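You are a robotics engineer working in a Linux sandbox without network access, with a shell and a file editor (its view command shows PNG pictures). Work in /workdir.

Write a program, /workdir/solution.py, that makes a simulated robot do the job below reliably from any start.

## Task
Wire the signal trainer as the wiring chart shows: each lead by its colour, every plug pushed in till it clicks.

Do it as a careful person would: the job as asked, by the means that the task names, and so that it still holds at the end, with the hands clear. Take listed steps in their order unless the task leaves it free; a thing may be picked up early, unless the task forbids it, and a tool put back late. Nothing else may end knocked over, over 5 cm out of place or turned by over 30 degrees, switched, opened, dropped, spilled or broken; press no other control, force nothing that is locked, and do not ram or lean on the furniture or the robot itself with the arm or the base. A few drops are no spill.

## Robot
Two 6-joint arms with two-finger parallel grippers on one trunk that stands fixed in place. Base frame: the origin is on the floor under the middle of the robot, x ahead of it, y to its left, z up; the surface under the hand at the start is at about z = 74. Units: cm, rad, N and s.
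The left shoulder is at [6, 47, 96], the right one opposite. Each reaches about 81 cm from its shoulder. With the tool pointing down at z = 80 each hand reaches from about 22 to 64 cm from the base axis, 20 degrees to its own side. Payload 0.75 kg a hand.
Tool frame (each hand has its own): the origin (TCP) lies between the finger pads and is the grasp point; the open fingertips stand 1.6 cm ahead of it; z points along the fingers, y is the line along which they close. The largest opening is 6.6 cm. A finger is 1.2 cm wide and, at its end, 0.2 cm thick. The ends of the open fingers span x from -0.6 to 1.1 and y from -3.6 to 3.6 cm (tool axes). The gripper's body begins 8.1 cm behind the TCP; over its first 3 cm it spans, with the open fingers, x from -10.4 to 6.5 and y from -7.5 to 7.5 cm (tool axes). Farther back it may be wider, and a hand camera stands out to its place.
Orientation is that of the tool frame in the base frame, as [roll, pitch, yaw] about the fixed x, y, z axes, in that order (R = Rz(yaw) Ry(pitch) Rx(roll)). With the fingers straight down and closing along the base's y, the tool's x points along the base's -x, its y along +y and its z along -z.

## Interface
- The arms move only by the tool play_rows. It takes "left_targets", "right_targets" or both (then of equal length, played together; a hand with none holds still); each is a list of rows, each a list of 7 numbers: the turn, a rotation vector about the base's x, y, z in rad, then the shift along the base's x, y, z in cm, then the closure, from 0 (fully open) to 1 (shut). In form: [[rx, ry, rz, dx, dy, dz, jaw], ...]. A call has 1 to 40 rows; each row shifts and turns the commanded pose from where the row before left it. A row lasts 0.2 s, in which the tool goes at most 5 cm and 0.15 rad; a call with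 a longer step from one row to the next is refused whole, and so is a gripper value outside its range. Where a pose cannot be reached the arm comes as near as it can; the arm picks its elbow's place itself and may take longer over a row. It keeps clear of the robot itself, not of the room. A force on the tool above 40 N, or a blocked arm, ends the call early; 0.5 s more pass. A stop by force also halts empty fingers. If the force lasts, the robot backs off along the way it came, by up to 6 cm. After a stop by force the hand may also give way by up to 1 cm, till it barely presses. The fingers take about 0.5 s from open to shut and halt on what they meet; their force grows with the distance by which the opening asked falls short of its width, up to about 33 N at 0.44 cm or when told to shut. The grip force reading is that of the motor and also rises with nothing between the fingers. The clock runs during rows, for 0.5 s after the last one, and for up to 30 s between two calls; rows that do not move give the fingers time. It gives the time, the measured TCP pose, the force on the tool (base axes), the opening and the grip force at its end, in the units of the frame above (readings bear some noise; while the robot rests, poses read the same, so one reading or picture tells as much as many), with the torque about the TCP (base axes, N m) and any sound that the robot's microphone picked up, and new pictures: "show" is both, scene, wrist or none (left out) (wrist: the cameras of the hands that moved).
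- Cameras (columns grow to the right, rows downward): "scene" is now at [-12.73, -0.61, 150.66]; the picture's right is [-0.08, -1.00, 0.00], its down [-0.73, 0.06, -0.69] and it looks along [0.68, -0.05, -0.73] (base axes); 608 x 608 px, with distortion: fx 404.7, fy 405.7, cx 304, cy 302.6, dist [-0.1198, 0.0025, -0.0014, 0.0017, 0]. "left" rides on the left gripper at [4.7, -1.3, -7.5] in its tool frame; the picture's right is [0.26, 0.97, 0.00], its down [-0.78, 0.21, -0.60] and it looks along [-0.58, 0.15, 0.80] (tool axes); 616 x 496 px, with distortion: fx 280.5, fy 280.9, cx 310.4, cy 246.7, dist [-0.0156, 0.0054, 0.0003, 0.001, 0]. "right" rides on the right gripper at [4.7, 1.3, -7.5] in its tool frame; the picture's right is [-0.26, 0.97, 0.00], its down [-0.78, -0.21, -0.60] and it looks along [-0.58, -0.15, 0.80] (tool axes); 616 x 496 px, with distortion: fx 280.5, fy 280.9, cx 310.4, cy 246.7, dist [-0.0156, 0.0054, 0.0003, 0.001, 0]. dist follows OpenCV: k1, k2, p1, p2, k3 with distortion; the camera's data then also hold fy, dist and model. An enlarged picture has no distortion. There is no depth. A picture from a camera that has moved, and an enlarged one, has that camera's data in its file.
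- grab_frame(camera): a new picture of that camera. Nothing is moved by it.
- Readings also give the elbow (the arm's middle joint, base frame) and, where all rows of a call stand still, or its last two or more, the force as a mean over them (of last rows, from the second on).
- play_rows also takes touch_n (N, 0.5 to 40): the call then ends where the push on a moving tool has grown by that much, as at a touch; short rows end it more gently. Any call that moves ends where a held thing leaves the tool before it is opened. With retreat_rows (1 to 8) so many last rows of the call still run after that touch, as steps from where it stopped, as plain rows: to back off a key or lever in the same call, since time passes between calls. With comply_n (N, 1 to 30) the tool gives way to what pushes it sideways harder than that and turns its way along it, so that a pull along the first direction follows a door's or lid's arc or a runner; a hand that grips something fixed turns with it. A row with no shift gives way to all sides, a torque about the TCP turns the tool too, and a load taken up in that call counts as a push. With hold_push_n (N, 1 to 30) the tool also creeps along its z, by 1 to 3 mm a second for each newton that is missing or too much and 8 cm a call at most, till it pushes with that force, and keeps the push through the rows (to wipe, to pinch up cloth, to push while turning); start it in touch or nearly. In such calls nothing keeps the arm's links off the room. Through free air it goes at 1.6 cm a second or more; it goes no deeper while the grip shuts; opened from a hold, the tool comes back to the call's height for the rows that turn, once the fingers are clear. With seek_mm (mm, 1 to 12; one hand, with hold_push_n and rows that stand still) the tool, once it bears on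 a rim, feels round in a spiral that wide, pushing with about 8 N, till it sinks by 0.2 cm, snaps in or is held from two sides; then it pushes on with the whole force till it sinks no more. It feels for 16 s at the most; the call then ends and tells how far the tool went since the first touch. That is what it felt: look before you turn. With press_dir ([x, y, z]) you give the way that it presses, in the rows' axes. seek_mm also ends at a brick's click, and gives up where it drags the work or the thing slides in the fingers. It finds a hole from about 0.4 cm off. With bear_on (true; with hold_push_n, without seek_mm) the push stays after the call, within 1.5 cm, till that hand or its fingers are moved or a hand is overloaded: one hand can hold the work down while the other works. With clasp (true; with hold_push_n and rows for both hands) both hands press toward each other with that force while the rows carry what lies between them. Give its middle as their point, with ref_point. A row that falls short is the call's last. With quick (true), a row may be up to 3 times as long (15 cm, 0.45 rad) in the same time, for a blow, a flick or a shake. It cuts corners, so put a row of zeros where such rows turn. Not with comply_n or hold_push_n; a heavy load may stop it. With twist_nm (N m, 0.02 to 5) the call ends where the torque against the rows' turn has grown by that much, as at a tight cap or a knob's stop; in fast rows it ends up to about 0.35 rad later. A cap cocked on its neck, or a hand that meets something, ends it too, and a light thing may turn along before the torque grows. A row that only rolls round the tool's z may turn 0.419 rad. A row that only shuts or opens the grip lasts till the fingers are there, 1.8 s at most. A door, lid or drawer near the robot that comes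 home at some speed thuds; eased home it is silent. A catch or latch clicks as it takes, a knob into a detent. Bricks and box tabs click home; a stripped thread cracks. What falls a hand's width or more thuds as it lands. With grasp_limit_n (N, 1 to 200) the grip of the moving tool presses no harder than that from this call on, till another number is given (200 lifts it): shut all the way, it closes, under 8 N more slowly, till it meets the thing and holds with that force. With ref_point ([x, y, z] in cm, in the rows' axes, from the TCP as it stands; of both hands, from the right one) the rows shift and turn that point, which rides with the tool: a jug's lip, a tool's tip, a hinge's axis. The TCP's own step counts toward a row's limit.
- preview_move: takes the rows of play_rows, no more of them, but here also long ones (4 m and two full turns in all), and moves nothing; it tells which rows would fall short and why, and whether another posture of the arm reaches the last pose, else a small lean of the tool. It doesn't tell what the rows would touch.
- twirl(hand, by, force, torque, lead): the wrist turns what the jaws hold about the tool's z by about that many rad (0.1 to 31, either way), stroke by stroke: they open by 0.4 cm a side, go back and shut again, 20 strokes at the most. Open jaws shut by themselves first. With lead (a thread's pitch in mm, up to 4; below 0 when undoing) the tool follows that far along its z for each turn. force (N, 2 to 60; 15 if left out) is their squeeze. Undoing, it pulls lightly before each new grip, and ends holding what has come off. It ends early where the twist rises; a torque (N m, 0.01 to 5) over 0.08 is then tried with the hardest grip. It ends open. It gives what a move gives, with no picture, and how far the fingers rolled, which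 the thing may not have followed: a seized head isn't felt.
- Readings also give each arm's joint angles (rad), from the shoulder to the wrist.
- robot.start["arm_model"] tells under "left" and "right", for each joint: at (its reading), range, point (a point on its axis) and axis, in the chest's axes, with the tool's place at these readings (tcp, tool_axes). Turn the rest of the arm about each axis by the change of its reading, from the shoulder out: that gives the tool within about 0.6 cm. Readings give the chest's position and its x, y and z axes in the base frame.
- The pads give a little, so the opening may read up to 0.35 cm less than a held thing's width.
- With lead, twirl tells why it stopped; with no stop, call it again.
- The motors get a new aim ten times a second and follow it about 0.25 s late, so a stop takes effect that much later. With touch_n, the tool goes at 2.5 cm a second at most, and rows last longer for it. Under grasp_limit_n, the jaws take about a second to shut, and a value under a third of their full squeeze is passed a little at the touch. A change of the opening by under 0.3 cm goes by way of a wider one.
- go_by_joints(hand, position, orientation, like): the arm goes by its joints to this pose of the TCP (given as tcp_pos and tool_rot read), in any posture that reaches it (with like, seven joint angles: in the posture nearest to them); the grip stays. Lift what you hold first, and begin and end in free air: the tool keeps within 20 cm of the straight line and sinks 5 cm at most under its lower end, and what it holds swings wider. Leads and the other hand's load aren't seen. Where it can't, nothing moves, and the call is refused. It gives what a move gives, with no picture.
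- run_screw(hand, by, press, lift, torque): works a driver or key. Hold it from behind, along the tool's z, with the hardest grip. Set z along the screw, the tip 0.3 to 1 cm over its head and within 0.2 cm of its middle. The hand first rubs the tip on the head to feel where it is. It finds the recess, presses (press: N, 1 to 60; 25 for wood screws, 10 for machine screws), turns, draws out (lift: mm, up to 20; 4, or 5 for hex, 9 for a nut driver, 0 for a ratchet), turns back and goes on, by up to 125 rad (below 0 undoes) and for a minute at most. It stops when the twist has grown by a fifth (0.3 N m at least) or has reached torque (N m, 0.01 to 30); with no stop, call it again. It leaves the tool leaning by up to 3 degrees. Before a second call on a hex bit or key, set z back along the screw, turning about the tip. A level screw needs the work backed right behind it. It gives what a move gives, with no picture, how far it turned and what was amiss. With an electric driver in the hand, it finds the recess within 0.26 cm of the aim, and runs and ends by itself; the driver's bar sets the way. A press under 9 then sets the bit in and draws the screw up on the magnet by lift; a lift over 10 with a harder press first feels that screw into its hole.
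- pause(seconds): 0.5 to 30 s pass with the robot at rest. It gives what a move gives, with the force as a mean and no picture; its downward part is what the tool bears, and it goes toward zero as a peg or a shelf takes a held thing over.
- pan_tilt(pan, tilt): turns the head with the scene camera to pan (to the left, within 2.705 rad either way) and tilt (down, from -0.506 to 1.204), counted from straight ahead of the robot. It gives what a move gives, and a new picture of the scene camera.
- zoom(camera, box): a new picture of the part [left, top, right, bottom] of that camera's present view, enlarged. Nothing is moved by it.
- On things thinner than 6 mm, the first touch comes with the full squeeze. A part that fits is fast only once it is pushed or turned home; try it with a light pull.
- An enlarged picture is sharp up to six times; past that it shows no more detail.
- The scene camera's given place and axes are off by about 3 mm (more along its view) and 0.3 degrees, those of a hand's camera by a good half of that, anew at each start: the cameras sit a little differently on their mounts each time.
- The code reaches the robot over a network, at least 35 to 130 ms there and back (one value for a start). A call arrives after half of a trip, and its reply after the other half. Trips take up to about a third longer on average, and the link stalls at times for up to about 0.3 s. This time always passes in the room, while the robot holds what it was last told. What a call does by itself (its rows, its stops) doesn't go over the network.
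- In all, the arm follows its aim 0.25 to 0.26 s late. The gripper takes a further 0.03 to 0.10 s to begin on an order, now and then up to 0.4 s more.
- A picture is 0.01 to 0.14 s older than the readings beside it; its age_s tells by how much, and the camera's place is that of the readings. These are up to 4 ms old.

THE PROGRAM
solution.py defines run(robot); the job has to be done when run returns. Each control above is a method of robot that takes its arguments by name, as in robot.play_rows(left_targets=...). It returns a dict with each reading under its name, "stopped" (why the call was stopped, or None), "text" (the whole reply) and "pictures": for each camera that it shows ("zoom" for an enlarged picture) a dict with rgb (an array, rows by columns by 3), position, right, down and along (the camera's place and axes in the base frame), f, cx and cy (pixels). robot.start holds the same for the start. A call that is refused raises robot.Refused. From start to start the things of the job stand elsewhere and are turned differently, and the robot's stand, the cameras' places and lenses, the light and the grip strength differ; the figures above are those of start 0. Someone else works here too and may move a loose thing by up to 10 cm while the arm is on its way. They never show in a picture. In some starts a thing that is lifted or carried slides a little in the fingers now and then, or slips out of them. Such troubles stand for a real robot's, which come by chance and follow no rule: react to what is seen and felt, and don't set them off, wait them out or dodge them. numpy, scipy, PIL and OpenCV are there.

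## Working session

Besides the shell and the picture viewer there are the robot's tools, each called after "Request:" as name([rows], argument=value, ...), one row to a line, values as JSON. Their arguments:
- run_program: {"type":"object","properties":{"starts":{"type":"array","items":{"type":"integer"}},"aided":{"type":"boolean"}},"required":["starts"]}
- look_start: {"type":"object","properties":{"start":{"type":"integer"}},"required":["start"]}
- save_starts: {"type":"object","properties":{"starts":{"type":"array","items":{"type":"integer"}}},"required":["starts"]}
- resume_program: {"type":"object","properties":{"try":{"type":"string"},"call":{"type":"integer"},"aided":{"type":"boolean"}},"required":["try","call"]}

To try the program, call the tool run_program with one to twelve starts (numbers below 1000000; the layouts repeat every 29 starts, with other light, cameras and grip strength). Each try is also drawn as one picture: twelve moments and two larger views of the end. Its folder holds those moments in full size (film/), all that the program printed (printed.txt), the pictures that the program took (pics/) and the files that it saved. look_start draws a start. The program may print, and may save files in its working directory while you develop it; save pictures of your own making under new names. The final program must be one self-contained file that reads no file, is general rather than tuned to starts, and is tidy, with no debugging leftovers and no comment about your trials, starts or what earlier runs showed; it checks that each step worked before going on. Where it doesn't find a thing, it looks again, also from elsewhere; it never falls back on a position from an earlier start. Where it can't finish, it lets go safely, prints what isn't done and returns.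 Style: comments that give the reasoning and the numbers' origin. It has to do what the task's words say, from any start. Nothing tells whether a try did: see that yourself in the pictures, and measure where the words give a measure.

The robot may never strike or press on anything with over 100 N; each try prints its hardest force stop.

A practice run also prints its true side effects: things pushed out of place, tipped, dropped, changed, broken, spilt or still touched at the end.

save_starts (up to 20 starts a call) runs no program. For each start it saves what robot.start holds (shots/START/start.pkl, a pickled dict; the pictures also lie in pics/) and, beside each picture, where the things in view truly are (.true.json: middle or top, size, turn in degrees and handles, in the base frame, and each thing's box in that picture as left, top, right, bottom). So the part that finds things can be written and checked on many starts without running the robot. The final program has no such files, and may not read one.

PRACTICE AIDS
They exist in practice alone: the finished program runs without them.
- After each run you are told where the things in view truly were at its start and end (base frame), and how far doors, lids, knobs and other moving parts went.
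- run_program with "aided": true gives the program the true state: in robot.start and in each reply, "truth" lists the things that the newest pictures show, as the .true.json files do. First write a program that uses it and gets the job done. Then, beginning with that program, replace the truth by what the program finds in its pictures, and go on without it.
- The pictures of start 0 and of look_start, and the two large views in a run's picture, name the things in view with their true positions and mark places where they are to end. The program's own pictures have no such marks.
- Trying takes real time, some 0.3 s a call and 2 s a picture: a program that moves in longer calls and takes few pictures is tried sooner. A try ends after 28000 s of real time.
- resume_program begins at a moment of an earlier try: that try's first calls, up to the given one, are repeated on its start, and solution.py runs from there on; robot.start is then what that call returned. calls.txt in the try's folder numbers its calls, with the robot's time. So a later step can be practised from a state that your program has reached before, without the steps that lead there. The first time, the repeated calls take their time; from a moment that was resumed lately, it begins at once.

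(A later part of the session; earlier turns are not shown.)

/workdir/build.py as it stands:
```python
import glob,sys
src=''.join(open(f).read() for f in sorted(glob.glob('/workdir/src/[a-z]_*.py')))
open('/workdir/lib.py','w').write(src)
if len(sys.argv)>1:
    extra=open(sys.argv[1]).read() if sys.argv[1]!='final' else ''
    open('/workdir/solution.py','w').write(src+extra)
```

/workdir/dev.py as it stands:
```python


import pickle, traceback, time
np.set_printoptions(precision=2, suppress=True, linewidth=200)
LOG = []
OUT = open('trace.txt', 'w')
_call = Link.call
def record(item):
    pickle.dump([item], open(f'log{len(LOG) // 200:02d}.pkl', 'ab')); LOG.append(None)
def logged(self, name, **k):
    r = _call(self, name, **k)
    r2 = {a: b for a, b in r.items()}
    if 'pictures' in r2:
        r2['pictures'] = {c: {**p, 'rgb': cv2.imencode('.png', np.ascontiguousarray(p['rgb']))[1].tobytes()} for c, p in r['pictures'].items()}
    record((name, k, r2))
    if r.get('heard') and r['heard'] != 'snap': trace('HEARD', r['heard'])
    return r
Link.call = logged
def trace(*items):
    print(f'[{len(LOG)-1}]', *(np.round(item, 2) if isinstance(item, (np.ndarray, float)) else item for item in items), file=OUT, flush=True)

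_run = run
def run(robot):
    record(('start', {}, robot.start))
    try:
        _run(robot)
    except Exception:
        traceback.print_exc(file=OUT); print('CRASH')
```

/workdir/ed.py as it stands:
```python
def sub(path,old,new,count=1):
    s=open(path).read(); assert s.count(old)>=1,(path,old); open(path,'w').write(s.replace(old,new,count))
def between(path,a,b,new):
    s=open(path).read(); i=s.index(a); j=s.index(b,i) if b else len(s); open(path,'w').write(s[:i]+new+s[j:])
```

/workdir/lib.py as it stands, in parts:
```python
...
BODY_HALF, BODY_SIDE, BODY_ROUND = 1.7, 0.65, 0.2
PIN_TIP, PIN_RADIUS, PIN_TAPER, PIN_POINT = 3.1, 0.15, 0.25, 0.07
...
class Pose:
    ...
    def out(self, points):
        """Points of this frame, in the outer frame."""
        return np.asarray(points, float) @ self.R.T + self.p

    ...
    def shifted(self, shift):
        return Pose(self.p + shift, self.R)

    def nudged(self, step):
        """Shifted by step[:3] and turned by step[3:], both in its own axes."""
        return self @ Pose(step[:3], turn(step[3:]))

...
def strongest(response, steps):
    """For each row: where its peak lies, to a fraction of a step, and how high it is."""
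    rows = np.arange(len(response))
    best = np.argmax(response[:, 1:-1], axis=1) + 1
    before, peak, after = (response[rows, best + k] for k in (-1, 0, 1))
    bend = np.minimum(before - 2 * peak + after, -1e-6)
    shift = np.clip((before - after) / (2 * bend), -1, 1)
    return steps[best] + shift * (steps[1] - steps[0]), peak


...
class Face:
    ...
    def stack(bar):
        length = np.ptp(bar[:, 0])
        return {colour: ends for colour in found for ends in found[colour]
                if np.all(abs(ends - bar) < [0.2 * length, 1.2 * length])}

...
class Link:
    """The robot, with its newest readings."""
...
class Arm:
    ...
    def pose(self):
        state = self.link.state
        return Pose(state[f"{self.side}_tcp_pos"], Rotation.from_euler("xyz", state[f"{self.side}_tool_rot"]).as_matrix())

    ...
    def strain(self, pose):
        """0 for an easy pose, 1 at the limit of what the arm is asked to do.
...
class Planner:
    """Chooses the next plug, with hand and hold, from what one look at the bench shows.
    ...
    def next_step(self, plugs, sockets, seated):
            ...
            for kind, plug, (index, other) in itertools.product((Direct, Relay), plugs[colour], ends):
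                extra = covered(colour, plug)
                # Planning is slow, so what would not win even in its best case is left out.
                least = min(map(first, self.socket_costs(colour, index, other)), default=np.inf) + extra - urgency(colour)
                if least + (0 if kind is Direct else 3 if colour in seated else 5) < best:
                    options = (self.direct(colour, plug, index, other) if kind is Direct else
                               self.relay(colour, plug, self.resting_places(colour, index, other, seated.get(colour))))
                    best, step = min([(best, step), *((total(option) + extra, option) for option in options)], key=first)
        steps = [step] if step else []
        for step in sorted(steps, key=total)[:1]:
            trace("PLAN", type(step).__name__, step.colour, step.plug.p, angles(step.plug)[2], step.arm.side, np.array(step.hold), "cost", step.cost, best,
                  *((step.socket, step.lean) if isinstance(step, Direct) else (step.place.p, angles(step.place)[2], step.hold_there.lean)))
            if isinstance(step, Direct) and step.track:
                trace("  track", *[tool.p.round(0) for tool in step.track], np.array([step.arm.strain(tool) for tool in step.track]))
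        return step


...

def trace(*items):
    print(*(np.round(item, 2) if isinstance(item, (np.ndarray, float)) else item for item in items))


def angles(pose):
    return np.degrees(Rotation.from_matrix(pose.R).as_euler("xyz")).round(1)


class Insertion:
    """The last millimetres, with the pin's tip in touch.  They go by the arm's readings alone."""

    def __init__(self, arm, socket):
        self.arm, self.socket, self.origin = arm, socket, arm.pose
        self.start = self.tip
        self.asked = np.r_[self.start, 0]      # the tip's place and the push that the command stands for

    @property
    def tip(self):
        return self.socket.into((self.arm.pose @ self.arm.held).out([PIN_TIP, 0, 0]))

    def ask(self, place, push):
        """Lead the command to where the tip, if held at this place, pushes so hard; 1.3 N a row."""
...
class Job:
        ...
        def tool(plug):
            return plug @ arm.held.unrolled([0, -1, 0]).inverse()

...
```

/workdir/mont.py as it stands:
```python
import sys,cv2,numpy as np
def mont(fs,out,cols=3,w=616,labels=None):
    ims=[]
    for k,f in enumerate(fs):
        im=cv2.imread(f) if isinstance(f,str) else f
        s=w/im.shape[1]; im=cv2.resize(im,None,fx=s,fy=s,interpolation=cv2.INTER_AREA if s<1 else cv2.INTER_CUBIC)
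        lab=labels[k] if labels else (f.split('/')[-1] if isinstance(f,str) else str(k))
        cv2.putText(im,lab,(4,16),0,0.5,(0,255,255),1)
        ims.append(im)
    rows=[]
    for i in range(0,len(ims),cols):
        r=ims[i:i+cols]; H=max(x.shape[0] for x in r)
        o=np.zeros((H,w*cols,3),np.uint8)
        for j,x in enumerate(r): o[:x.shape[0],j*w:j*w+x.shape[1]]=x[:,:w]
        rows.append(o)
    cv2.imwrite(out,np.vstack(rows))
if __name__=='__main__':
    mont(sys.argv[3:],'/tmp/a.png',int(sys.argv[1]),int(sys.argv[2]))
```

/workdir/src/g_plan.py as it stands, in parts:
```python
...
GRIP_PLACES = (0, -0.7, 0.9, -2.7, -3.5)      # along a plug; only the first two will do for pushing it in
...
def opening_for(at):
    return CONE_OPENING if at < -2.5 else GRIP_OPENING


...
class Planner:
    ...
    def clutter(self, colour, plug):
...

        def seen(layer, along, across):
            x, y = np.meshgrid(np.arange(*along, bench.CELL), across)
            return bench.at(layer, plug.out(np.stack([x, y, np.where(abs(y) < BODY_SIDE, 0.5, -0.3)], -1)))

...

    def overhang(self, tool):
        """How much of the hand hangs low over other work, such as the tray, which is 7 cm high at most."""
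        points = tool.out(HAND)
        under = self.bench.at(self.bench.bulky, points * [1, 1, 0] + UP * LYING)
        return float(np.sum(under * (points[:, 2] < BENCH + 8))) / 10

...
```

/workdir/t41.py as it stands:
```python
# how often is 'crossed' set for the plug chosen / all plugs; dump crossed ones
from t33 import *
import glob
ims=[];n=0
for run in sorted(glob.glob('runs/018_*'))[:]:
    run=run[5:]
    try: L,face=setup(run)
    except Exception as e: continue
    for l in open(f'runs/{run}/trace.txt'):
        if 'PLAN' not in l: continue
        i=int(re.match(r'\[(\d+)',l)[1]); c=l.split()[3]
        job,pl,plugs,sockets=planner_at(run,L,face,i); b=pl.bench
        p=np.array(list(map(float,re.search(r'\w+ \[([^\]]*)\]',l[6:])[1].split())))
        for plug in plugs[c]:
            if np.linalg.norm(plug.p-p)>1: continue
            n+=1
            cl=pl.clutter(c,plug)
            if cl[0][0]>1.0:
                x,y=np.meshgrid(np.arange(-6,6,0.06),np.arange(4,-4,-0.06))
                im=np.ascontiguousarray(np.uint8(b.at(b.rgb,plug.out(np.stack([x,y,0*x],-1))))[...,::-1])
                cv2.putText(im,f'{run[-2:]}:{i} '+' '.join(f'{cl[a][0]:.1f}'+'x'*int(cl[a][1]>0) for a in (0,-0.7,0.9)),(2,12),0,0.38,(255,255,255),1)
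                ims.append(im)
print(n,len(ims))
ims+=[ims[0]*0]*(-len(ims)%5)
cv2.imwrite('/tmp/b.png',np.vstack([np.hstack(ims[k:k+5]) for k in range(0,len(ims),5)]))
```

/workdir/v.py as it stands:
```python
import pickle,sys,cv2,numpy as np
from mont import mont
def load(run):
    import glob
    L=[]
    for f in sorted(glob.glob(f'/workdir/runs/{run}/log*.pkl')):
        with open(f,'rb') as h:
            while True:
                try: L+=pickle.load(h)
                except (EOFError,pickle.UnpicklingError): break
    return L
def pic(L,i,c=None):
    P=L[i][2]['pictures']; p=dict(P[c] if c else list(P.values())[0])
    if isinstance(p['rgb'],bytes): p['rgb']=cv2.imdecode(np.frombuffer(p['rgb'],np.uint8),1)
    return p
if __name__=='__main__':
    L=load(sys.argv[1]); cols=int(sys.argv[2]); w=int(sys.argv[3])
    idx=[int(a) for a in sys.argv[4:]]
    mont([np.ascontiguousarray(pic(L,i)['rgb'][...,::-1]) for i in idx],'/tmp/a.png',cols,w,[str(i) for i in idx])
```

View /tmp/b.png

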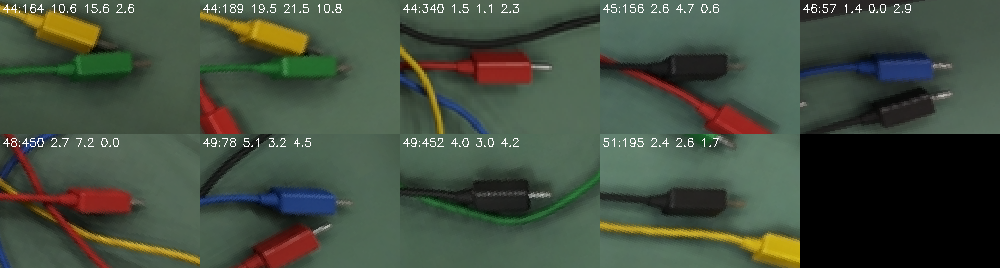

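```bash
cd /workdir && python3 - <<'E'
from ed import *
s=open('src/g_plan.py').read()
a=s.index("        def seen(layer, along, across):"); b=s.index("    def overhang(self, tool):")
s=s[:a]+'''        def seen(layer, x, y):
            x, y = np.broadcast_arrays(x, y)
            return bench.at(layer, plug.out(np.stack([x, y, np.where(abs(y) < BODY_SIDE, 0.5, -0.3)], -1)))

        found, slant = {}, np.arange(-1.5, 1.6, 0.1)
        for at in GRIP_PLACES:
            pads, ahead = np.arange(at - 1.2, at + 1.05, 0.1)[:, None], np.arange(at + 0.3, PIN_TIP - 0.3, 0.1)[:, None]
            half = opening_for(at) / 2
            strands = seen(taken, pads, np.linspace(-1, 1, 28) * (half + 0.5)).mean()
            blocks = seen(solid, pads, np.outer((-1, 1), half + np.array([-0.1, 0.1, 0.3])).ravel()).mean()
            crossed = np.minimum(seen(taken, ahead + slant, 1.9), seen(taken, ahead - slant, -1.9)).max() > 0.6
            found[at] = (25 * strands + 30 * blocks + 1.5 * crossed, 5.5 * crossed)
        return found

'''+s[b:]
open('src/g_plan.py','w').write(s)
E
python3 build.py; python3 t41.py
```

```text
108 12
```

View /tmp/b.png

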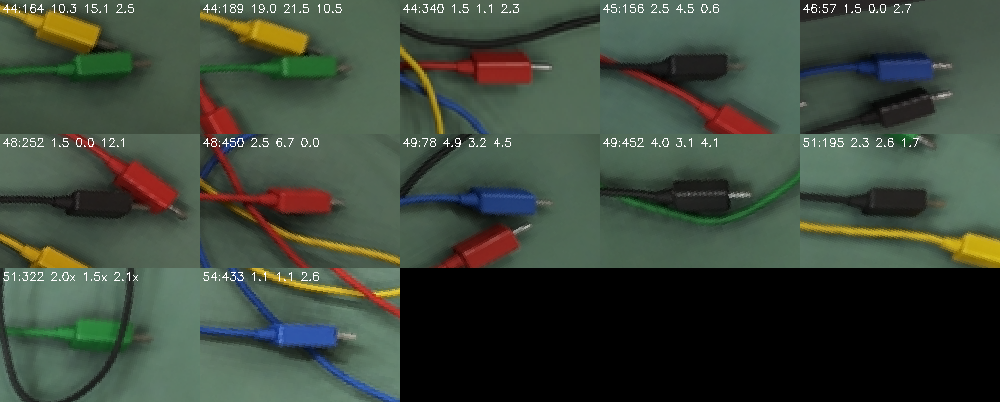

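```bash
cd /workdir && python3 build.py dev.py && python3 undef.py; cp -r src src_019; df -h /workdir | tail -1; free -m
```

```text
undefined {}
unused []
long lines [(1063, 135), (1120, 132), (1136, 132), (1212, 155), (1213, 139), (1215, 133), (1535, 136), (1610, 179)]
/dev/vda        252G  7.5G   74G  10% /
               total        used        free      shared  buff/cache   available
Mem:            3987         421        3177          13         650        3566
Swap:              0           0           0
```

Request:
run_program(starts=[58,60,61,62,63,65,71,79,84,85])

```text
start 58: the program ran to its end; ended at 729 s after 487 calls; force stops 0; side effects: none; picture: runs/019_start58/film.png
truly, at the start (base frame, cm): yellow lead middle [25.0, 0.9, 74.3]; yellow plug middle [22.6, 22.8, 74.6], turned -44.0 degrees; yellow plug middle [27.0, -21.0, 74.6], turned -46.0 degrees; black lead middle [41.3, 6.7, 74.3]; black plug middle [39.9, 28.5, 74.6], turned -33.0 degrees; black plug middle [39.4, -15.3, 74.6], turned -46.0 degrees; red lead middle [35.7, -9.4, 74.3]; red plug middle [35.5, 12.6, 74.6], turned -93.0 degrees; red plug middle [35.6, -31.4, 74.6], turned -51.0 degrees; green lead middle [46.6, -12.0, 74.3]; green plug middle [45.0, 9.6, 74.6], turned -81.0 degrees; green plug middle [44.3, -33.8, 74.6], turned -79.0 degrees; blue lead middle [48.7, -4.8, 74.4]; blue plug middle [52.3, 15.7, 74.6], turned -155.0 degrees; blue plug middle [42.6, -25.2, 74.6], turned -172.0 degrees; solenoid coil middle [37.7, -44.8, 76.1], turned -93.0 degrees
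truly, at the end (base frame, cm): yellow lead middle [40.8, 6.0, 75.8]; yellow plug middle [52.5, 4.3, 77.6], turned -91.0 degrees; yellow plug middle [52.5, 10.7, 77.6], turned -92.0 degrees; black lead middle [40.7, -22.2, 75.9]; black plug middle [52.5, -24.9, 77.6], turned -95.0 degrees; black plug middle [52.4, -18.5, 77.6], turned 86.0 degrees; red lead middle [42.0, 10.8, 75.7]; red plug middle [52.5, -0.2, 77.6], turned -90.0 degrees; red plug middle [52.5, 23.1, 77.6], turned -87.0 degrees; green lead middle [41.7, -20.9, 75.7]; green plug middle [52.5, -31.1, 77.6], turned -88.0 degrees; green plug middle [52.5, -9.5, 77.6], turned -92.0 degrees; blue lead middle [41.8, 5.1, 75.7]; blue plug middle [52.5, -4.7, 77.6], turned -90.0 degrees; blue plug middle [52.4, 16.9, 77.6], turned -86.0 degrees; solenoid coil middle [37.7, -44.8, 76.1], turned -93.0 degrees
truly, parts that move: flat card box right lid wing turns from 90 (shut) to 0 (open) degrees: 0 at the start, 0 to 0 on the way, 0 at the end; flat card box lid flap turns from 90 (shut) to 0 (open) degrees: 0 at the start, 0 to 0 on the way, 0 at the end
All leads are wired.

start 60: the program ran to its end; ended at 672 s after 447 calls; force stops 0; side effects: none; picture: runs/019_start60/film.png
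truly, at the start (base frame, cm): yellow lead middle [27.3, -5.5, 74.3]; yellow plug middle [22.8, 16.0, 74.6], turned -38.0 degrees; yellow plug middle [31.5, -27.1, 74.6], turned -41.0 degrees; black lead middle [32.2, 10.1, 74.3]; black plug middle [34.0, 32.1, 74.6], turned -60.0 degrees; black plug middle [30.1, -11.8, 74.6], turned -63.0 degrees; red lead middle [37.4, -5.4, 74.3]; red plug middle [35.1, 16.6, 74.6], turned -177.0 degrees; red plug middle [40.2, -27.2, 74.6], turned -4.0 degrees; green lead middle [44.4, -8.4, 74.3]; green plug middle [40.4, 13.2, 74.6], turned -53.0 degrees; green plug middle [48.1, -30.1, 74.6], turned -50.0 degrees; blue lead middle [47.5, 6.7, 74.3]; blue plug middle [45.6, 28.6, 74.6], turned -58.0 degrees; blue plug middle [49.1, -15.3, 74.6], turned -62.0 degrees; solenoid coil middle [37.7, -39.8, 76.1], turned -93.0 degrees
truly, at the end (base frame, cm): yellow lead middle [40.8, 11.1, 76.1]; yellow plug middle [52.5, 9.3, 77.6], turned -88.0 degrees; yellow plug middle [52.5, 15.7, 77.6], turned 90.0 degrees; black lead middle [40.7, -17.8, 75.9]; black plug middle [52.5, -19.9, 77.6], turned -94.0 degrees; black plug middle [52.5, -13.5, 77.6], turned 48.0 degrees; red lead middle [42.0, 15.8, 75.8]; red plug middle [52.5, 4.8, 77.6], turned -91.0 degrees; red plug middle [52.5, 28.1, 77.6], turned -85.0 degrees; green lead middle [41.7, -15.9, 75.7]; green plug middle [52.5, -26.1, 77.6], turned -93.0 degrees; green plug middle [52.5, -4.5, 77.6], turned -90.0 degrees; blue lead middle [41.7, 10.4, 75.7]; blue plug middle [52.5, 0.3, 77.6], turned -90.0 degrees; blue plug middle [52.5, 21.9, 77.6], turned -88.0 degrees; solenoid coil middle [37.7, -39.8, 76.1], turned -93.0 degrees
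truly, parts that move: flat card box right lid wing turns from 90 (shut) to 0 (open) degrees: 0 at the start, 0 to 0 on the way, 0 at the end; flat card box lid flap turns from 90 (shut) to 0 (open) degrees: 0 at the start, 0 to 0 on the way, 0 at the end
All leads are wired.

start 61: the program ran to its end; ended at 868 s after 575 calls; force stops 0; side effects: none; picture: runs/019_start61/film.png
truly, at the start (base frame, cm): yellow lead middle [24.2, 9.9, 74.3]; yellow plug middle [22.7, 31.9, 74.6], turned -46.0 degrees; yellow plug middle [25.3, -12.0, 74.6], turned -49.0 degrees; black lead middle [27.7, -3.6, 74.3]; black plug middle [27.3, 18.4, 74.6], turned -63.0 degrees; black plug middle [27.8, -25.6, 74.6], turned -59.0 degrees; red lead middle [36.4, -0.3, 74.3]; red plug middle [34.8, 21.7, 74.6], turned -89.0 degrees; red plug middle [37.6, -22.2, 74.6], turned -48.0 degrees; green lead middle [52.3, 12.7, 74.3]; green plug middle [53.6, 34.7, 74.6], turned -67.0 degrees; green plug middle [50.6, -9.2, 74.6], turned -64.0 degrees; blue lead middle [47.8, 1.0, 74.3]; blue plug middle [50.5, 22.8, 74.6], turned -70.0 degrees; blue plug middle [44.8, -20.8, 74.6], turned -74.0 degrees; solenoid coil middle [37.7, -39.8, 76.1], turned -93.0 degrees
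truly, at the end (base frame, cm): yellow lead middle [40.8, 11.3, 75.8]; yellow plug middle [52.5, 15.7, 77.6], turned 95.0 degrees; yellow plug middle [52.5, 9.3, 77.6], turned 100.0 degrees; black lead middle [40.6, -17.5, 75.9]; black plug middle [52.5, -19.9, 77.6], turned -105.0 degrees; black plug middle [52.5, -13.5, 77.6], turned -68.0 degrees; red lead middle [42.0, 15.8, 75.7]; red plug middle [52.5, 4.8, 77.6], turned -90.0 degrees; red plug middle [52.4, 28.1, 77.6], turned -88.0 degrees; green lead middle [41.8, -16.0, 75.7]; green plug middle [52.5, -26.1, 77.6], turned -94.0 degrees; green plug middle [52.5, -4.5, 77.6], turned -90.0 degrees; blue lead middle [41.7, 10.5, 75.7]; blue plug middle [52.5, 0.3, 77.6], turned -90.0 degrees; blue plug middle [52.5, 21.9, 77.6], turned -90.0 degrees; solenoid coil middle [37.7, -39.8, 76.1], turned -93.0 degrees
truly, parts that move: flat card box right lid wing turns from 90 (shut) to 0 (open) degrees: 0 at the start, 0 to 0 on the way, 0 at the end; flat card box lid flap turns from 90 (shut) to 0 (open) degrees: 0 at the start, 0 to 0 on the way, 0 at the end
All leads are wired.

start 62: the program ran to its end; ended at 748 s after 490 calls; force stops 0; side effects: none; picture: runs/019_start62/film.png
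truly, at the start (base frame, cm): yellow lead middle [24.3, 6.7, 74.3]; yellow plug middle [22.4, 28.6, 74.6], turned -45.0 degrees; yellow plug middle [25.9, -15.2, 74.6], turned -48.0 degrees; black lead middle [29.8, -2.5, 74.3]; black plug middle [31.6, 19.4, 74.6], turned -68.0 degrees; black plug middle [27.8, -24.4, 74.6], turned -65.0 degrees; red lead middle [46.9, -3.2, 74.3]; red plug middle [44.9, 18.6, 74.6], turned 160.0 degrees; red plug middle [48.2, -25.1, 74.6], turned -52.0 degrees; green lead middle [47.2, 11.9, 74.4]; green plug middle [52.8, 33.1, 74.6], turned -170.0 degrees; green plug middle [42.2, -9.3, 74.6], turned -8.0 degrees; blue lead middle [47.4, 17.3, 74.5]; blue plug middle [49.2, 39.0, 74.6], turned -168.0 degrees; blue plug middle [48.8, -4.7, 74.6], turned -39.0 degrees; flat card box lid flap middle [40.5, 47.2, 74.1], turned to 0.0 degrees (shut 90.0, open 0.0)
truly, at the end (base frame, cm): yellow lead middle [40.7, 16.1, 76.1]; yellow plug middle [52.4, 14.3, 77.6], turned 86.0 degrees; yellow plug middle [52.3, 20.7, 77.6], turned 90.0 degrees; black lead middle [40.6, -12.6, 75.8]; black plug middle [52.5, -14.9, 77.6], turned -100.0 degrees; black plug middle [52.4, -8.5, 77.6], turned -90.0 degrees; red lead middle [42.0, 20.9, 75.7]; red plug middle [52.5, 9.8, 77.6], turned -91.0 degrees; red plug middle [52.5, 33.1, 77.6], turned -91.0 degrees; green lead middle [41.8, -10.9, 75.7]; green plug middle [52.5, -21.1, 77.6], turned -94.0 degrees; green plug middle [52.5, 0.5, 77.6], turned -90.0 degrees; blue lead middle [41.8, 15.2, 75.7]; blue plug middle [52.5, 5.3, 77.6], turned -90.0 degrees; blue plug middle [52.5, 26.9, 77.6], turned -91.0 degrees; silencer middle [32.0, -50.5, 77.4], turned 90.0 degrees
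truly, parts that move: flat card box lid flap turns from 90 (shut) to 0 (open) degrees: 0 at the start, 0 to 0 on the way, 0 at the end
All leads are wired.

start 63: the program ran to its end; ended at 755 s after 488 calls; force stops 0; side effects: none; picture: runs/019_start63/film.png
truly, at the start (base frame, cm): yellow lead middle [28.8, -8.1, 74.3]; yellow plug middle [26.6, 13.8, 74.6], turned -41.0 degrees; yellow plug middle [31.6, -29.9, 74.6], turned -48.0 degrees; black lead middle [32.7, 10.3, 74.3]; black plug middle [34.8, 32.2, 74.6], turned -77.0 degrees; black plug middle [30.8, -11.6, 74.6], turned -64.0 degrees; red lead middle [36.7, 2.7, 74.3]; red plug middle [37.2, 24.7, 74.6], turned -95.0 degrees; red plug middle [35.9, -19.3, 74.6], turned -53.0 degrees; green lead middle [46.2, 12.5, 74.3]; green plug middle [50.4, 33.7, 74.6], turned -93.0 degrees; green plug middle [41.3, -8.5, 74.6], turned -91.0 degrees; blue lead middle [44.8, 8.3, 74.4]; blue plug middle [43.1, 30.2, 74.6], turned 2.0 degrees; blue plug middle [47.4, -13.5, 74.6], turned -150.0 degrees; flat card box lid flap middle [40.5, 42.2, 74.1], turned to 0.0 degrees (shut 90.0, open 0.0)
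truly, at the end (base frame, cm): yellow lead middle [40.8, 11.0, 75.9]; yellow plug middle [52.5, 9.3, 77.6], turned -92.0 degrees; yellow plug middle [52.5, 15.7, 77.6], turned -81.0 degrees; black lead middle [40.7, -16.0, 75.7]; black plug middle [52.4, -19.9, 77.6], turned -95.0 degrees; black plug middle [52.5, -13.5, 77.6], turned -75.0 degrees; red lead middle [42.0, 15.8, 75.8]; red plug middle [52.5, 4.8, 77.6], turned -91.0 degrees; red plug middle [52.5, 28.1, 77.6], turned -87.0 degrees; green lead middle [41.7, -15.9, 76.1]; green plug middle [52.5, -26.1, 77.6], turned -93.0 degrees; green plug middle [52.5, -4.5, 77.6], turned -89.0 degrees; blue lead middle [41.8, 10.4, 75.6]; blue plug middle [52.5, 0.3, 77.6], turned -90.0 degrees; blue plug middle [52.5, 21.9, 77.6], turned -88.0 degrees; solenoid coil middle [37.7, -39.8, 76.1], turned -93.0 degrees
truly, parts that move: flat card box lid flap turns from 90 (shut) to 0 (open) degrees: 0 at the start, 0 to 0 on the way, 0 at the end; flat card box right lid wing turns from 90 (shut) to 0 (open) degrees: 0 at the start, 0 to 0 on the way, 0 at the end
All leads are wired.

start 65: the program ran to its end; ended at 697 s after 490 calls; force stops 0; side effects: none; picture: runs/019_start65/film.png
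truly, at the start (base frame, cm): yellow lead middle [24.5, 12.2, 74.3]; yellow plug middle [23.5, 34.1, 74.6], turned -47.0 degrees; yellow plug middle [25.1, -9.8, 74.6], turned -50.0 degrees; black lead middle [34.4, 9.3, 74.3]; black plug middle [35.8, 31.2, 74.6], turned 26.0 degrees; black plug middle [32.8, -12.7, 74.7], turned -93.0 degrees; red lead middle [33.0, -5.5, 74.4]; red plug middle [34.4, 16.4, 74.7], turned -95.0 degrees; red plug middle [31.5, -27.4, 74.6], turned -36.0 degrees; green lead middle [41.6, -2.9, 74.3]; green plug middle [42.4, 19.1, 74.6], turned -66.0 degrees; green plug middle [40.4, -24.9, 74.6], turned -63.0 degrees; blue lead middle [46.3, -8.6, 74.3]; blue plug middle [45.5, 13.4, 74.6], turned -61.0 degrees; blue plug middle [46.7, -30.6, 74.6], turned -65.0 degrees; flat card box lid flap middle [40.5, 42.2, 74.1], turned to 0.0 degrees (shut 90.0, open 0.0)
truly, at the end (base frame, cm): yellow lead middle [40.8, 11.0, 76.1]; yellow plug middle [52.5, 9.3, 77.6], turned -87.0 degrees; yellow plug middle [52.5, 15.7, 77.6], turned 90.0 degrees; black lead middle [40.6, -17.4, 75.9]; black plug middle [52.5, -19.9, 77.6], turned -102.0 degrees; black plug middle [52.5, -13.5, 77.6], turned 78.0 degrees; red lead middle [42.0, 15.8, 75.7]; red plug middle [52.5, 4.8, 77.6], turned -90.0 degrees; red plug middle [52.4, 28.1, 77.6], turned -92.0 degrees; green lead middle [41.6, -15.2, 75.9]; green plug middle [52.5, -26.1, 77.6], turned 90.0 degrees; green plug middle [52.5, -4.5, 77.6], turned -90.0 degrees; blue lead middle [41.8, 10.5, 75.7]; blue plug middle [52.5, 0.3, 77.6], turned -90.0 degrees; blue plug middle [52.5, 21.9, 77.6], turned -88.0 degrees; solenoid coil middle [37.7, -39.8, 76.1], turned -93.0 degrees
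truly, parts that move: flat card box lid flap turns from 90 (shut) to 0 (open) degrees: 0 at the start, 0 to 0 on the way, 0 at the end; flat card box right lid wing turns from 90 (shut) to 0 (open) degrees: 0 at the start, 0 to 0 on the way, 0 at the end
All leads are wired.

start 71: the program ran to its end; ended at 684 s after 458 calls; force stops 0; side effects: none; picture: runs/019_start71/film.png
truly, at the start (base frame, cm): yellow lead middle [22.7, -6.0, 74.3]; yellow plug middle [21.9, 16.0, 74.6], turned -48.0 degrees; yellow plug middle [23.1, -28.0, 74.6], turned -51.0 degrees; black lead middle [27.9, -7.7, 74.3]; black plug middle [28.3, 14.3, 74.6], turned -65.0 degrees; black plug middle [27.1, -29.7, 74.6], turned -62.0 degrees; red lead middle [36.0, 10.3, 74.3]; red plug middle [33.7, 32.2, 74.6], turned -88.0 degrees; red plug middle [37.9, -11.6, 74.6], turned -46.0 degrees; green lead middle [44.8, 8.1, 74.3]; green plug middle [46.2, 30.1, 74.6], turned -67.0 degrees; green plug middle [43.1, -13.8, 74.6], turned -64.0 degrees; blue lead middle [51.8, 12.5, 74.3]; blue plug middle [51.6, 34.5, 74.6], turned -62.0 degrees; blue plug middle [51.6, -9.5, 74.6], turned -67.0 degrees; solenoid coil middle [37.7, -39.8, 76.1], turned -93.0 degrees
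truly, at the end (base frame, cm): yellow lead middle [40.7, 11.0, 76.1]; yellow plug middle [52.5, 9.3, 77.6], turned -92.0 degrees; yellow plug middle [52.4, 15.7, 77.6], turned 89.0 degrees; black lead middle [40.7, -17.4, 75.9]; black plug middle [52.5, -19.9, 77.6], turned -100.0 degrees; black plug middle [52.5, -13.5, 77.6], turned 87.0 degrees; red lead middle [42.0, 15.8, 75.8]; red plug middle [52.4, 4.8, 77.6], turned -91.0 degrees; red plug middle [52.5, 28.1, 77.6], turned -86.0 degrees; green lead middle [41.7, -15.4, 75.6]; green plug middle [52.4, -26.1, 77.6], turned -88.0 degrees; green plug middle [52.5, -4.5, 77.6], turned -90.0 degrees; blue lead middle [41.7, 10.5, 75.7]; blue plug middle [52.5, 0.3, 77.6], turned -90.0 degrees; blue plug middle [52.5, 21.9, 77.6], turned -87.0 degrees; solenoid coil middle [37.7, -39.8, 76.1], turned -93.0 degrees
truly, parts that move: flat card box right lid wing turns from 90 (shut) to 0 (open) degrees: 0 at the start, 0 to 0 on the way, 0 at the end; flat card box lid flap turns from 90 (shut) to 0 (open) degrees: 0 at the start, 0 to 0 on the way, 0 at the end
All leads are wired.

start 79: the program ran to its end; ended at 726 s after 484 calls; force stops 0; side effects: none; picture: runs/019_start79/film.png
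truly, at the start (base frame, cm): yellow lead middle [26.5, 4.2, 74.3]; yellow plug middle [26.2, 26.2, 74.6], turned -49.0 degrees; yellow plug middle [26.3, -17.8, 74.6], turned -52.0 degrees; black lead middle [32.5, 11.2, 74.3]; black plug middle [36.1, 32.9, 74.6], turned -60.0 degrees; black plug middle [31.1, -10.8, 74.6], turned 10.0 degrees; red lead middle [41.2, -9.2, 74.3]; red plug middle [40.5, 12.6, 74.6], turned -81.0 degrees; red plug middle [40.9, -31.1, 74.6], turned -67.0 degrees; green lead middle [39.7, 1.9, 74.4]; green plug middle [37.1, 23.7, 74.6], turned -59.0 degrees; green plug middle [43.5, -19.7, 74.7], turned -76.0 degrees; blue lead middle [50.1, 1.4, 74.3]; blue plug middle [46.9, 23.2, 74.6], turned -54.0 degrees; blue plug middle [52.9, -20.4, 74.6], turned -59.0 degrees; solenoid coil middle [37.7, -39.8, 76.1], turned -93.0 degrees
truly, at the end (base frame, cm): yellow lead middle [40.8, 10.9, 75.8]; yellow plug middle [52.4, 9.3, 77.6], turned -89.0 degrees; yellow plug middle [52.4, 15.7, 77.6], turned -84.0 degrees; black lead middle [40.7, -17.7, 75.9]; black plug middle [52.5, -19.9, 77.6], turned -92.0 degrees; black plug middle [52.4, -13.5, 77.6], turned 84.0 degrees; red lead middle [42.0, 15.8, 75.8]; red plug middle [52.5, 4.8, 77.6], turned -91.0 degrees; red plug middle [52.5, 28.1, 77.6], turned -85.0 degrees; green lead middle [41.8, -15.8, 75.6]; green plug middle [52.5, -26.1, 77.6], turned -85.0 degrees; green plug middle [52.5, -4.5, 77.6], turned -90.0 degrees; blue lead middle [41.7, 10.5, 75.6]; blue plug middle [52.5, 0.3, 77.6], turned -90.0 degrees; blue plug middle [52.4, 21.9, 77.6], turned -88.0 degrees; solenoid coil middle [37.7, -39.8, 76.1], turned -93.0 degrees
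truly, parts that move: flat card box right lid wing turns from 90 (shut) to 0 (open) degrees: 0 at the start, 0 to 0 on the way, 0 at the end; flat card box lid flap turns from 90 (shut) to 0 (open) degrees: 0 at the start, 0 to 0 on the way, 0 at the end
All leads are wired.

start 84: the program ran to its end; ended at 784 s after 518 calls; force stops 0; side effects: none; picture: runs/019_start84/film.png
truly, at the start (base frame, cm): yellow lead middle [29.7, 6.8, 74.3]; yellow plug middle [30.7, 28.6, 74.6], turned -62.0 degrees; yellow plug middle [28.0, -14.9, 74.6], turned -73.0 degrees; black lead middle [29.2, 0.2, 74.4]; black plug middle [26.1, 22.0, 74.6], turned -10.0 degrees; black plug middle [32.7, -21.5, 74.6], turned -111.0 degrees; red lead middle [44.4, -13.6, 74.4]; red plug middle [38.4, 7.1, 74.7], turned -65.0 degrees; red plug middle [46.8, -35.3, 74.6], turned -40.0 degrees; green lead middle [42.2, -3.8, 74.3]; green plug middle [41.5, 18.0, 74.6], turned -65.0 degrees; green plug middle [42.2, -25.6, 74.6], turned -75.0 degrees; blue lead middle [49.9, 6.2, 74.3]; blue plug middle [53.0, 28.0, 74.6], turned -55.0 degrees; blue plug middle [46.6, -15.5, 74.6], turned -44.0 degrees; solenoid coil middle [37.7, -44.8, 76.1], turned -93.0 degrees
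truly, at the end (base frame, cm): yellow lead middle [40.7, 6.5, 75.7]; yellow plug middle [52.5, 4.3, 77.6], turned -89.0 degrees; yellow plug middle [52.5, 10.7, 77.6], turned -86.0 degrees; black lead middle [40.7, -22.9, 75.9]; black plug middle [52.5, -24.9, 77.6], turned -93.0 degrees; black plug middle [52.4, -18.5, 77.6], turned 88.0 degrees; red lead middle [41.9, 10.8, 76.2]; red plug middle [52.5, -0.2, 77.6], turned -90.0 degrees; red plug middle [52.5, 23.1, 77.6], turned -92.0 degrees; green lead middle [41.7, -20.9, 75.7]; green plug middle [52.5, -31.1, 77.6], turned -91.0 degrees; green plug middle [52.5, -9.5, 77.6], turned -91.0 degrees; blue lead middle [41.7, 5.5, 75.7]; blue plug middle [52.5, -4.7, 77.6], turned -90.0 degrees; blue plug middle [52.5, 16.9, 77.6], turned -85.0 degrees; solenoid coil middle [37.7, -44.8, 76.1], turned -93.0 degrees
truly, parts that move: flat card box right lid wing turns from 90 (shut) to 0 (open) degrees: 0 at the start, 0 to 0 on the way, 0 at the end; flat card box lid flap turns from 90 (shut) to 0 (open) degrees: 0 at the start, 0 to 0 on the way, 0 at the end
All leads are wired.

start 85: the program ran to its end; ended at 696 s after 477 calls; force stops 0; side effects: none; picture: runs/019_start85/film.png
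truly, at the start (base frame, cm): yellow lead middle [25.7, -1.8, 74.3]; yellow plug middle [24.2, 20.1, 74.6], turned -46.0 degrees; yellow plug middle [26.7, -23.8, 74.6], turned -49.0 degrees; black lead middle [29.8, 8.9, 74.3]; black plug middle [31.2, 30.8, 74.6], turned -68.0 degrees; black plug middle [28.0, -13.1, 74.6], turned -64.0 degrees; red lead middle [46.6, -5.1, 74.3]; red plug middle [50.7, 16.5, 74.6], turned -117.0 degrees; red plug middle [42.3, -26.7, 74.6], turned -10.0 degrees; green lead middle [42.0, 13.2, 74.3]; green plug middle [42.7, 35.2, 74.6], turned -66.0 degrees; green plug middle [40.9, -8.8, 74.6], turned -62.0 degrees; blue lead middle [46.4, 3.3, 74.3]; blue plug middle [48.4, 25.1, 74.6], turned -69.0 degrees; blue plug middle [44.4, -18.6, 74.7], turned -92.0 degrees; flat card box lid flap middle [40.5, 42.2, 74.1], turned to 0.0 degrees (shut 90.0, open 0.0)
truly, at the end (base frame, cm): yellow lead middle [40.8, 11.0, 75.9]; yellow plug middle [52.5, 9.3, 77.6], turned -90.0 degrees; yellow plug middle [52.5, 15.7, 77.6], turned -77.0 degrees; black lead middle [40.7, -17.5, 75.9]; black plug middle [52.5, -19.9, 77.6], turned -99.0 degrees; black plug middle [52.5, -13.5, 77.6], turned -78.0 degrees; red lead middle [42.0, 15.9, 75.7]; red plug middle [52.5, 4.8, 77.6], turned -90.0 degrees; red plug middle [52.5, 28.1, 77.6], turned -89.0 degrees; green lead middle [41.8, -15.9, 75.7]; green plug middle [52.5, -26.1, 77.6], turned -94.0 degrees; green plug middle [52.5, -4.5, 77.6], turned -91.0 degrees; blue lead middle [41.8, 10.3, 75.6]; blue plug middle [52.4, 0.3, 77.6], turned -90.0 degrees; blue plug middle [52.5, 21.9, 77.6], turned -91.0 degrees; solenoid coil middle [37.7, -39.8, 76.1], turned -93.0 degrees
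truly, parts that move: flat card box lid flap turns from 90 (shut) to 0 (open) degrees: 0 at the start, 0 to 0 on the way, 0 at the end; flat card box right lid wing turns from 90 (shut) to 0 (open) degrees: 0 at the start, 0 to 0 on the way, 0 at the end
All leads are wired.
```

```bash
cd /workdir; grep -H -E "SETBACK|HEARD|missed|CRASH" runs/019_*/trace.txt | cut -c1-220; for r in runs/019_*; do echo $r $(grep -c "PLAN Direct" $r/trace.txt) $(grep -c "PLAN Relay" $r/trace.txt) snaps $(python3 - <<E
from v import *
L=load('$(basename $r)'); print(sum('snap' in str(l[2].get('heard','')) for l in L))
E
); done; cat sc.py
```

```text
runs/019_start58 10 2 snaps 10
runs/019_start60 10 0 snaps 10
runs/019_start61 10 4 snaps 10
runs/019_start62 10 2 snaps 10
runs/019_start63 10 1 snaps 10
runs/019_start65 10 1 snaps 10
runs/019_start71 10 1 snaps 10
runs/019_start79 10 1 snaps 10
runs/019_start84 10 2 snaps 10
runs/019_start85 10 1 snaps 10
# top views (bench map from the head pictures) before each plan, and at the end: sc.py COLS RUN[:i,j] ...
from v import *
from lib import *
import sys
cols=int(sys.argv[1]); ims=[];names=[]
for arg in sys.argv[2:]:
    run,*want=arg.split(':'); want=[int(a) for a in want[0].split(',')] if want else []
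    L=load(run); T=[l.rstrip() for l in open(f'runs/{run}/trace.txt') if l.startswith('[')]
    S=[j for j in range(10,len(L)) if L[j][0]=='zoom' and L[j][1]['camera']=='scene' and L[j-1][0]=='zoom' and L[j-1][1]['camera']=='scene' and (j+1==len(L) or L[j+1][0]!='zoom')]
    for n,i in enumerate(S):
        if want and n not in want and n-len(S) not in want: continue
        plan=[m for m in T if 'PLAN' in m and int(m[1:m.index(']')])>=i][:1]
        y,x=np.meshgrid(-np.arange(-48,48,0.13),-np.arange(-57,-20,0.13)); P=np.stack([x,y,np.full_like(x,LYING)],-1)
        im=np.zeros(P.shape,np.uint8)
        for j in (i-1,i):
            c,s=Picture(pic(L,j)).sample(P); im[s]=c[s]
        im=np.ascontiguousarray(im[...,::-1])
        if plan: cv2.putText(im,' '.join(plan[0].split()[2:11]),(60,280),0,0.55,(0,255,255),1)
        ims.append(im); names.append(f'{run[9:]}:{i}')
mont(ims,'/tmp/a.png',cols,{1:738,2:738,3:600,4:470,5:390}[cols],names)
```

View /workdir/runs/019_start84/film.png

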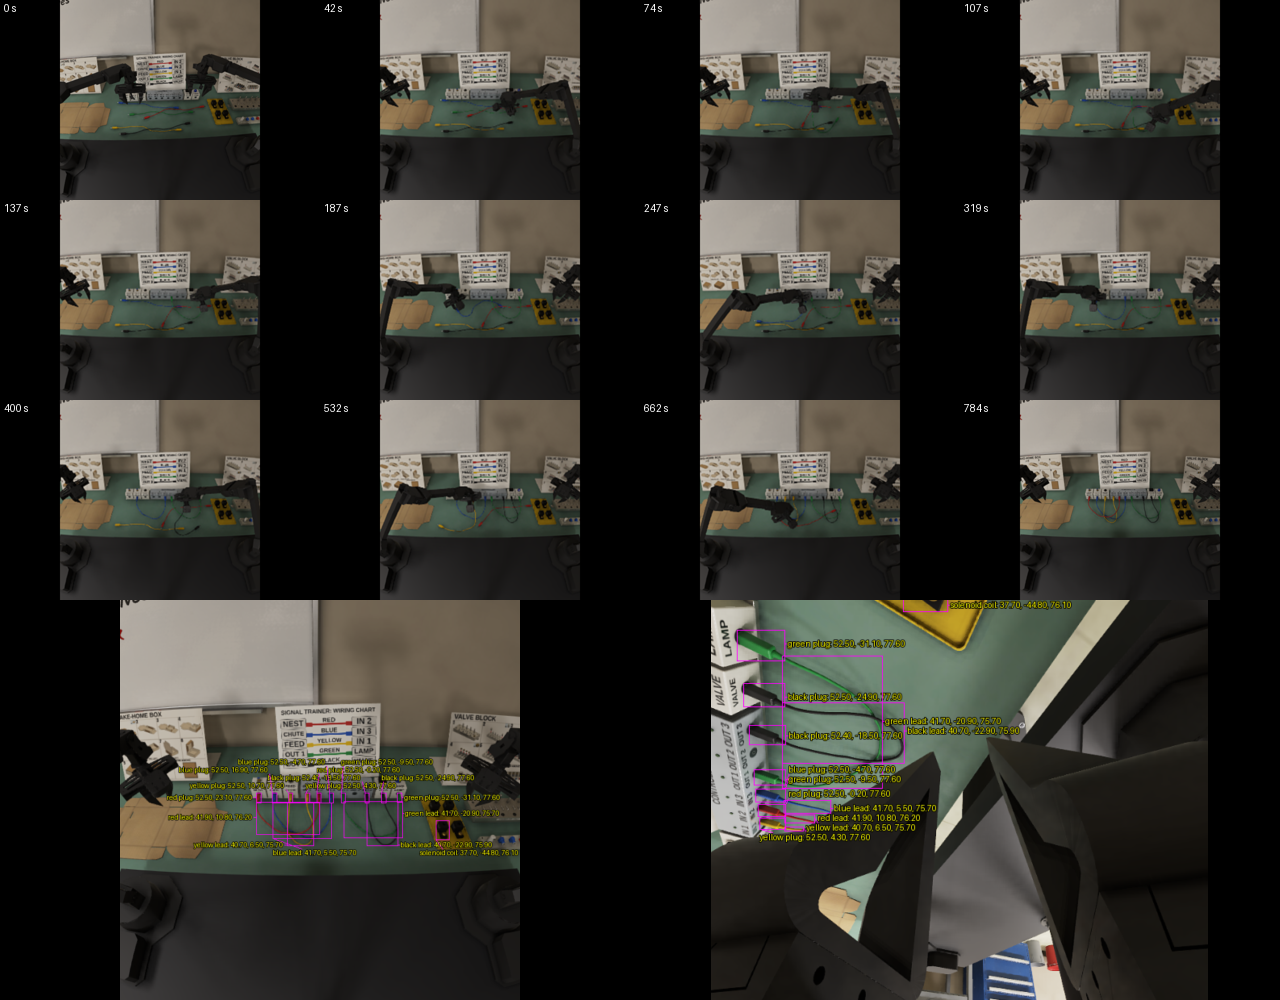

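```bash
cd /workdir && python3 - <<'E'
from ed import *
s=open('src/g_plan.py').read()
a=s.index("        steps = [step] if step else []"); b=s.index("        return step\n",a)
s=s[:a]+s[b:]
open('src/g_plan.py','w').write(s)
s=open('src/h_job.py').read()
a=s.index("def trace(*items):"); b=s.index("class Insertion:")
s=s[:a]+s[b:]
open('src/h_job.py','w').write(s)
open('helpers.py','w').write('''

def trace(*items):
    print(*(np.round(item, 2) if isinstance(item, (np.ndarray, float)) else item for item in items))


def angles(pose):
    return np.degrees(Rotation.from_matrix(pose.R).as_euler("xyz")).round(1)


_next_step = Planner.next_step
def traced_step(self, *a):
    step = _next_step(self, *a)
    if step:
        trace("PLAN", type(step).__name__, step.colour, step.plug.p, angles(step.plug)[2], step.arm.side, np.array(step.hold), "cost", step.cost,
              *((step.socket, step.lean) if isinstance(step, Direct) else (step.place.p, angles(step.place)[2], step.hold_there.lean)))
        if isinstance(step, Direct) and step.track:
            trace("  track", *[tool.p.round(0) for tool in step.track], np.array([step.arm.strain(tool) for tool in step.track]))
    return step
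Planner.next_step = traced_step
''')
open('build.py','w').write('''import glob,sys,ast
src=''.join(open(f).read() for f in sorted(glob.glob('/workdir/src/[a-z]_*.py')))
helpers=open('/workdir/helpers.py').read()
open('/workdir/lib.py','w').write(src+helpers)
def stripped(src):
    drop=set()
    for n in ast.walk(ast.parse(src)):
        if isinstance(n,ast.Expr) and isinstance(n.value,ast.Call) and getattr(n.value.func,'id','')=='trace':
            drop|=set(range(n.lineno-1,n.end_lineno))
    return ''.join(l for k,l in enumerate(src.splitlines(True)) if k not in drop)
open('/workdir/final_preview.txt','w').write(stripped(src))
if len(sys.argv)>1:
    open('/workdir/solution.py','w').write(stripped(src) if sys.argv[1]=='final' else src+helpers+''.join(open(f).read() for f in sys.argv[1:]))
''')
open('faults.py','w').write('''

# ---- injected faults (development only)
ARMS = {}
_init = Arm.__init__
def init(self, link, side):
    _init(self, link, side); ARMS[side] = self
Arm.__init__ = init
FAULT = {"rng": None, "drops": 0, "slides": 0, "moves": 0}
def rng(link):
    if FAULT["rng"] is None:
        FAULT["rng"] = np.random.default_rng(int(abs(link.robot.start["left_tcp_pos"][0] * 1000 + link.robot.start["right_tcp_pos"][1] * 77777)) + SEED)
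    return FAULT["rng"]
SEED = 0
_logged = Link.call
def faulty(self, name, **k):
    if name == "play_rows":
        side = "left" if "left_targets" in k else "right"
        arm, rows, r = ARMS[side], k[side + "_targets"], rng(self)
        carried = arm.held is not None and arm.asked == 0 and arm.opening > 0.15 and np.abs(np.array(rows)[:, 3:6]).max() > 0.5
        if carried and FAULT["drops"] < 4 and r.random() < 1 - 0.9965 ** len(rows):
            FAULT["drops"] += 1
            n = int(r.integers(len(rows))) + 1
            reply = _logged(self, name, **{side + "_targets": rows[:n]})
            if reply["stopped"]:
                return reply
            trace("FAULT drop at", arm.pose.p)
            _logged(self, name, **{side + "_targets": [[0] * 6 + [0.6]] * 4})
            reply = _logged(self, name, **{side + "_targets": [[0] * 6 + [1.0]] * 4})
            return {**reply, "stopped": "the held thing left the tool"}
        if carried and r.random() < 1 - 0.994 ** len(rows):
            step = np.r_[r.uniform(-0.4, 0.4), 0, r.uniform(-0.3, 0.3), 0, r.uniform(-0.2, 0.2), 0]
            arm.held = arm.held.nudged(step); trace("FAULT slide", step)
    return _logged(self, name, **k)
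Link.call = faulty
_traced = Planner.next_step
def moved(self, *a):
    step = _traced(self, *a); r = rng(self.arms[0].link)
    if step and FAULT["moves"] < 2 and r.random() < 0.12:
        FAULT["moves"] += 1
        shift = np.r_[r.uniform(-5, 1), r.uniform(-7, 7), 0]; trace("FAULT moved", shift)
        step = step._replace(plug=step.plug.shifted(shift))
    return step
Planner.next_step = moved
''')
E
cat undef.py | head -30; python3 build.py dev.py faults.py; python3 - <<'E'
import sys; sys.path.insert(0,'/workdir')
from v import *
import numpy as np
L=load('019_start58')
n=0
for name,k,r in L:
    if name=='play_rows':
        rows=np.array(list(k.values())[0])
        if rows[0,6]==1 and np.abs(rows[:,3:6]).max()>0.5: n+=len(rows)
print(n)
E
```

```text
import ast,sys,builtins
src=open(sys.argv[1] if len(sys.argv)>1 else 'lib.py').read(); tree=ast.parse(src)
defined=set(dir(builtins)); used={}
for n in ast.walk(tree):
    if isinstance(n,(ast.FunctionDef,ast.ClassDef)): defined.add(n.name)
    elif isinstance(n,ast.arg): defined.add(n.arg)
    elif isinstance(n,ast.Name):
        if isinstance(n.ctx,ast.Store): defined.add(n.id)
        else: used.setdefault(n.id,n.lineno)
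    elif isinstance(n,ast.alias): defined.add((n.asname or n.name).split('.')[0])
    elif isinstance(n,ast.ExceptHandler) and n.name: defined.add(n.name)
print('undefined',{k:v for k,v in used.items() if k not in defined})
attrs={n.attr for n in ast.walk(tree) if isinstance(n,ast.Attribute)}
top=[]
for n in tree.body:
    if isinstance(n,(ast.FunctionDef,ast.ClassDef)): top.append(n.name)
    if isinstance(n,ast.ClassDef): top+=[m.name for m in n.body if isinstance(m,ast.FunctionDef) and not m.name.startswith('__')]
    if isinstance(n,ast.Assign): top+=[x.id for t in n.targets for x in ast.walk(t) if isinstance(x,ast.Name)]
    if isinstance(n,(ast.Import,ast.ImportFrom)): top+=[(a.asname or a.name) for a in n.names]
print('unused',[t for t in top if t not in used and t not in attrs])
print('long lines',[(i+1,len(l)) for i,l in enumerate(src.split('\n')) if len(l)>130])
598
```

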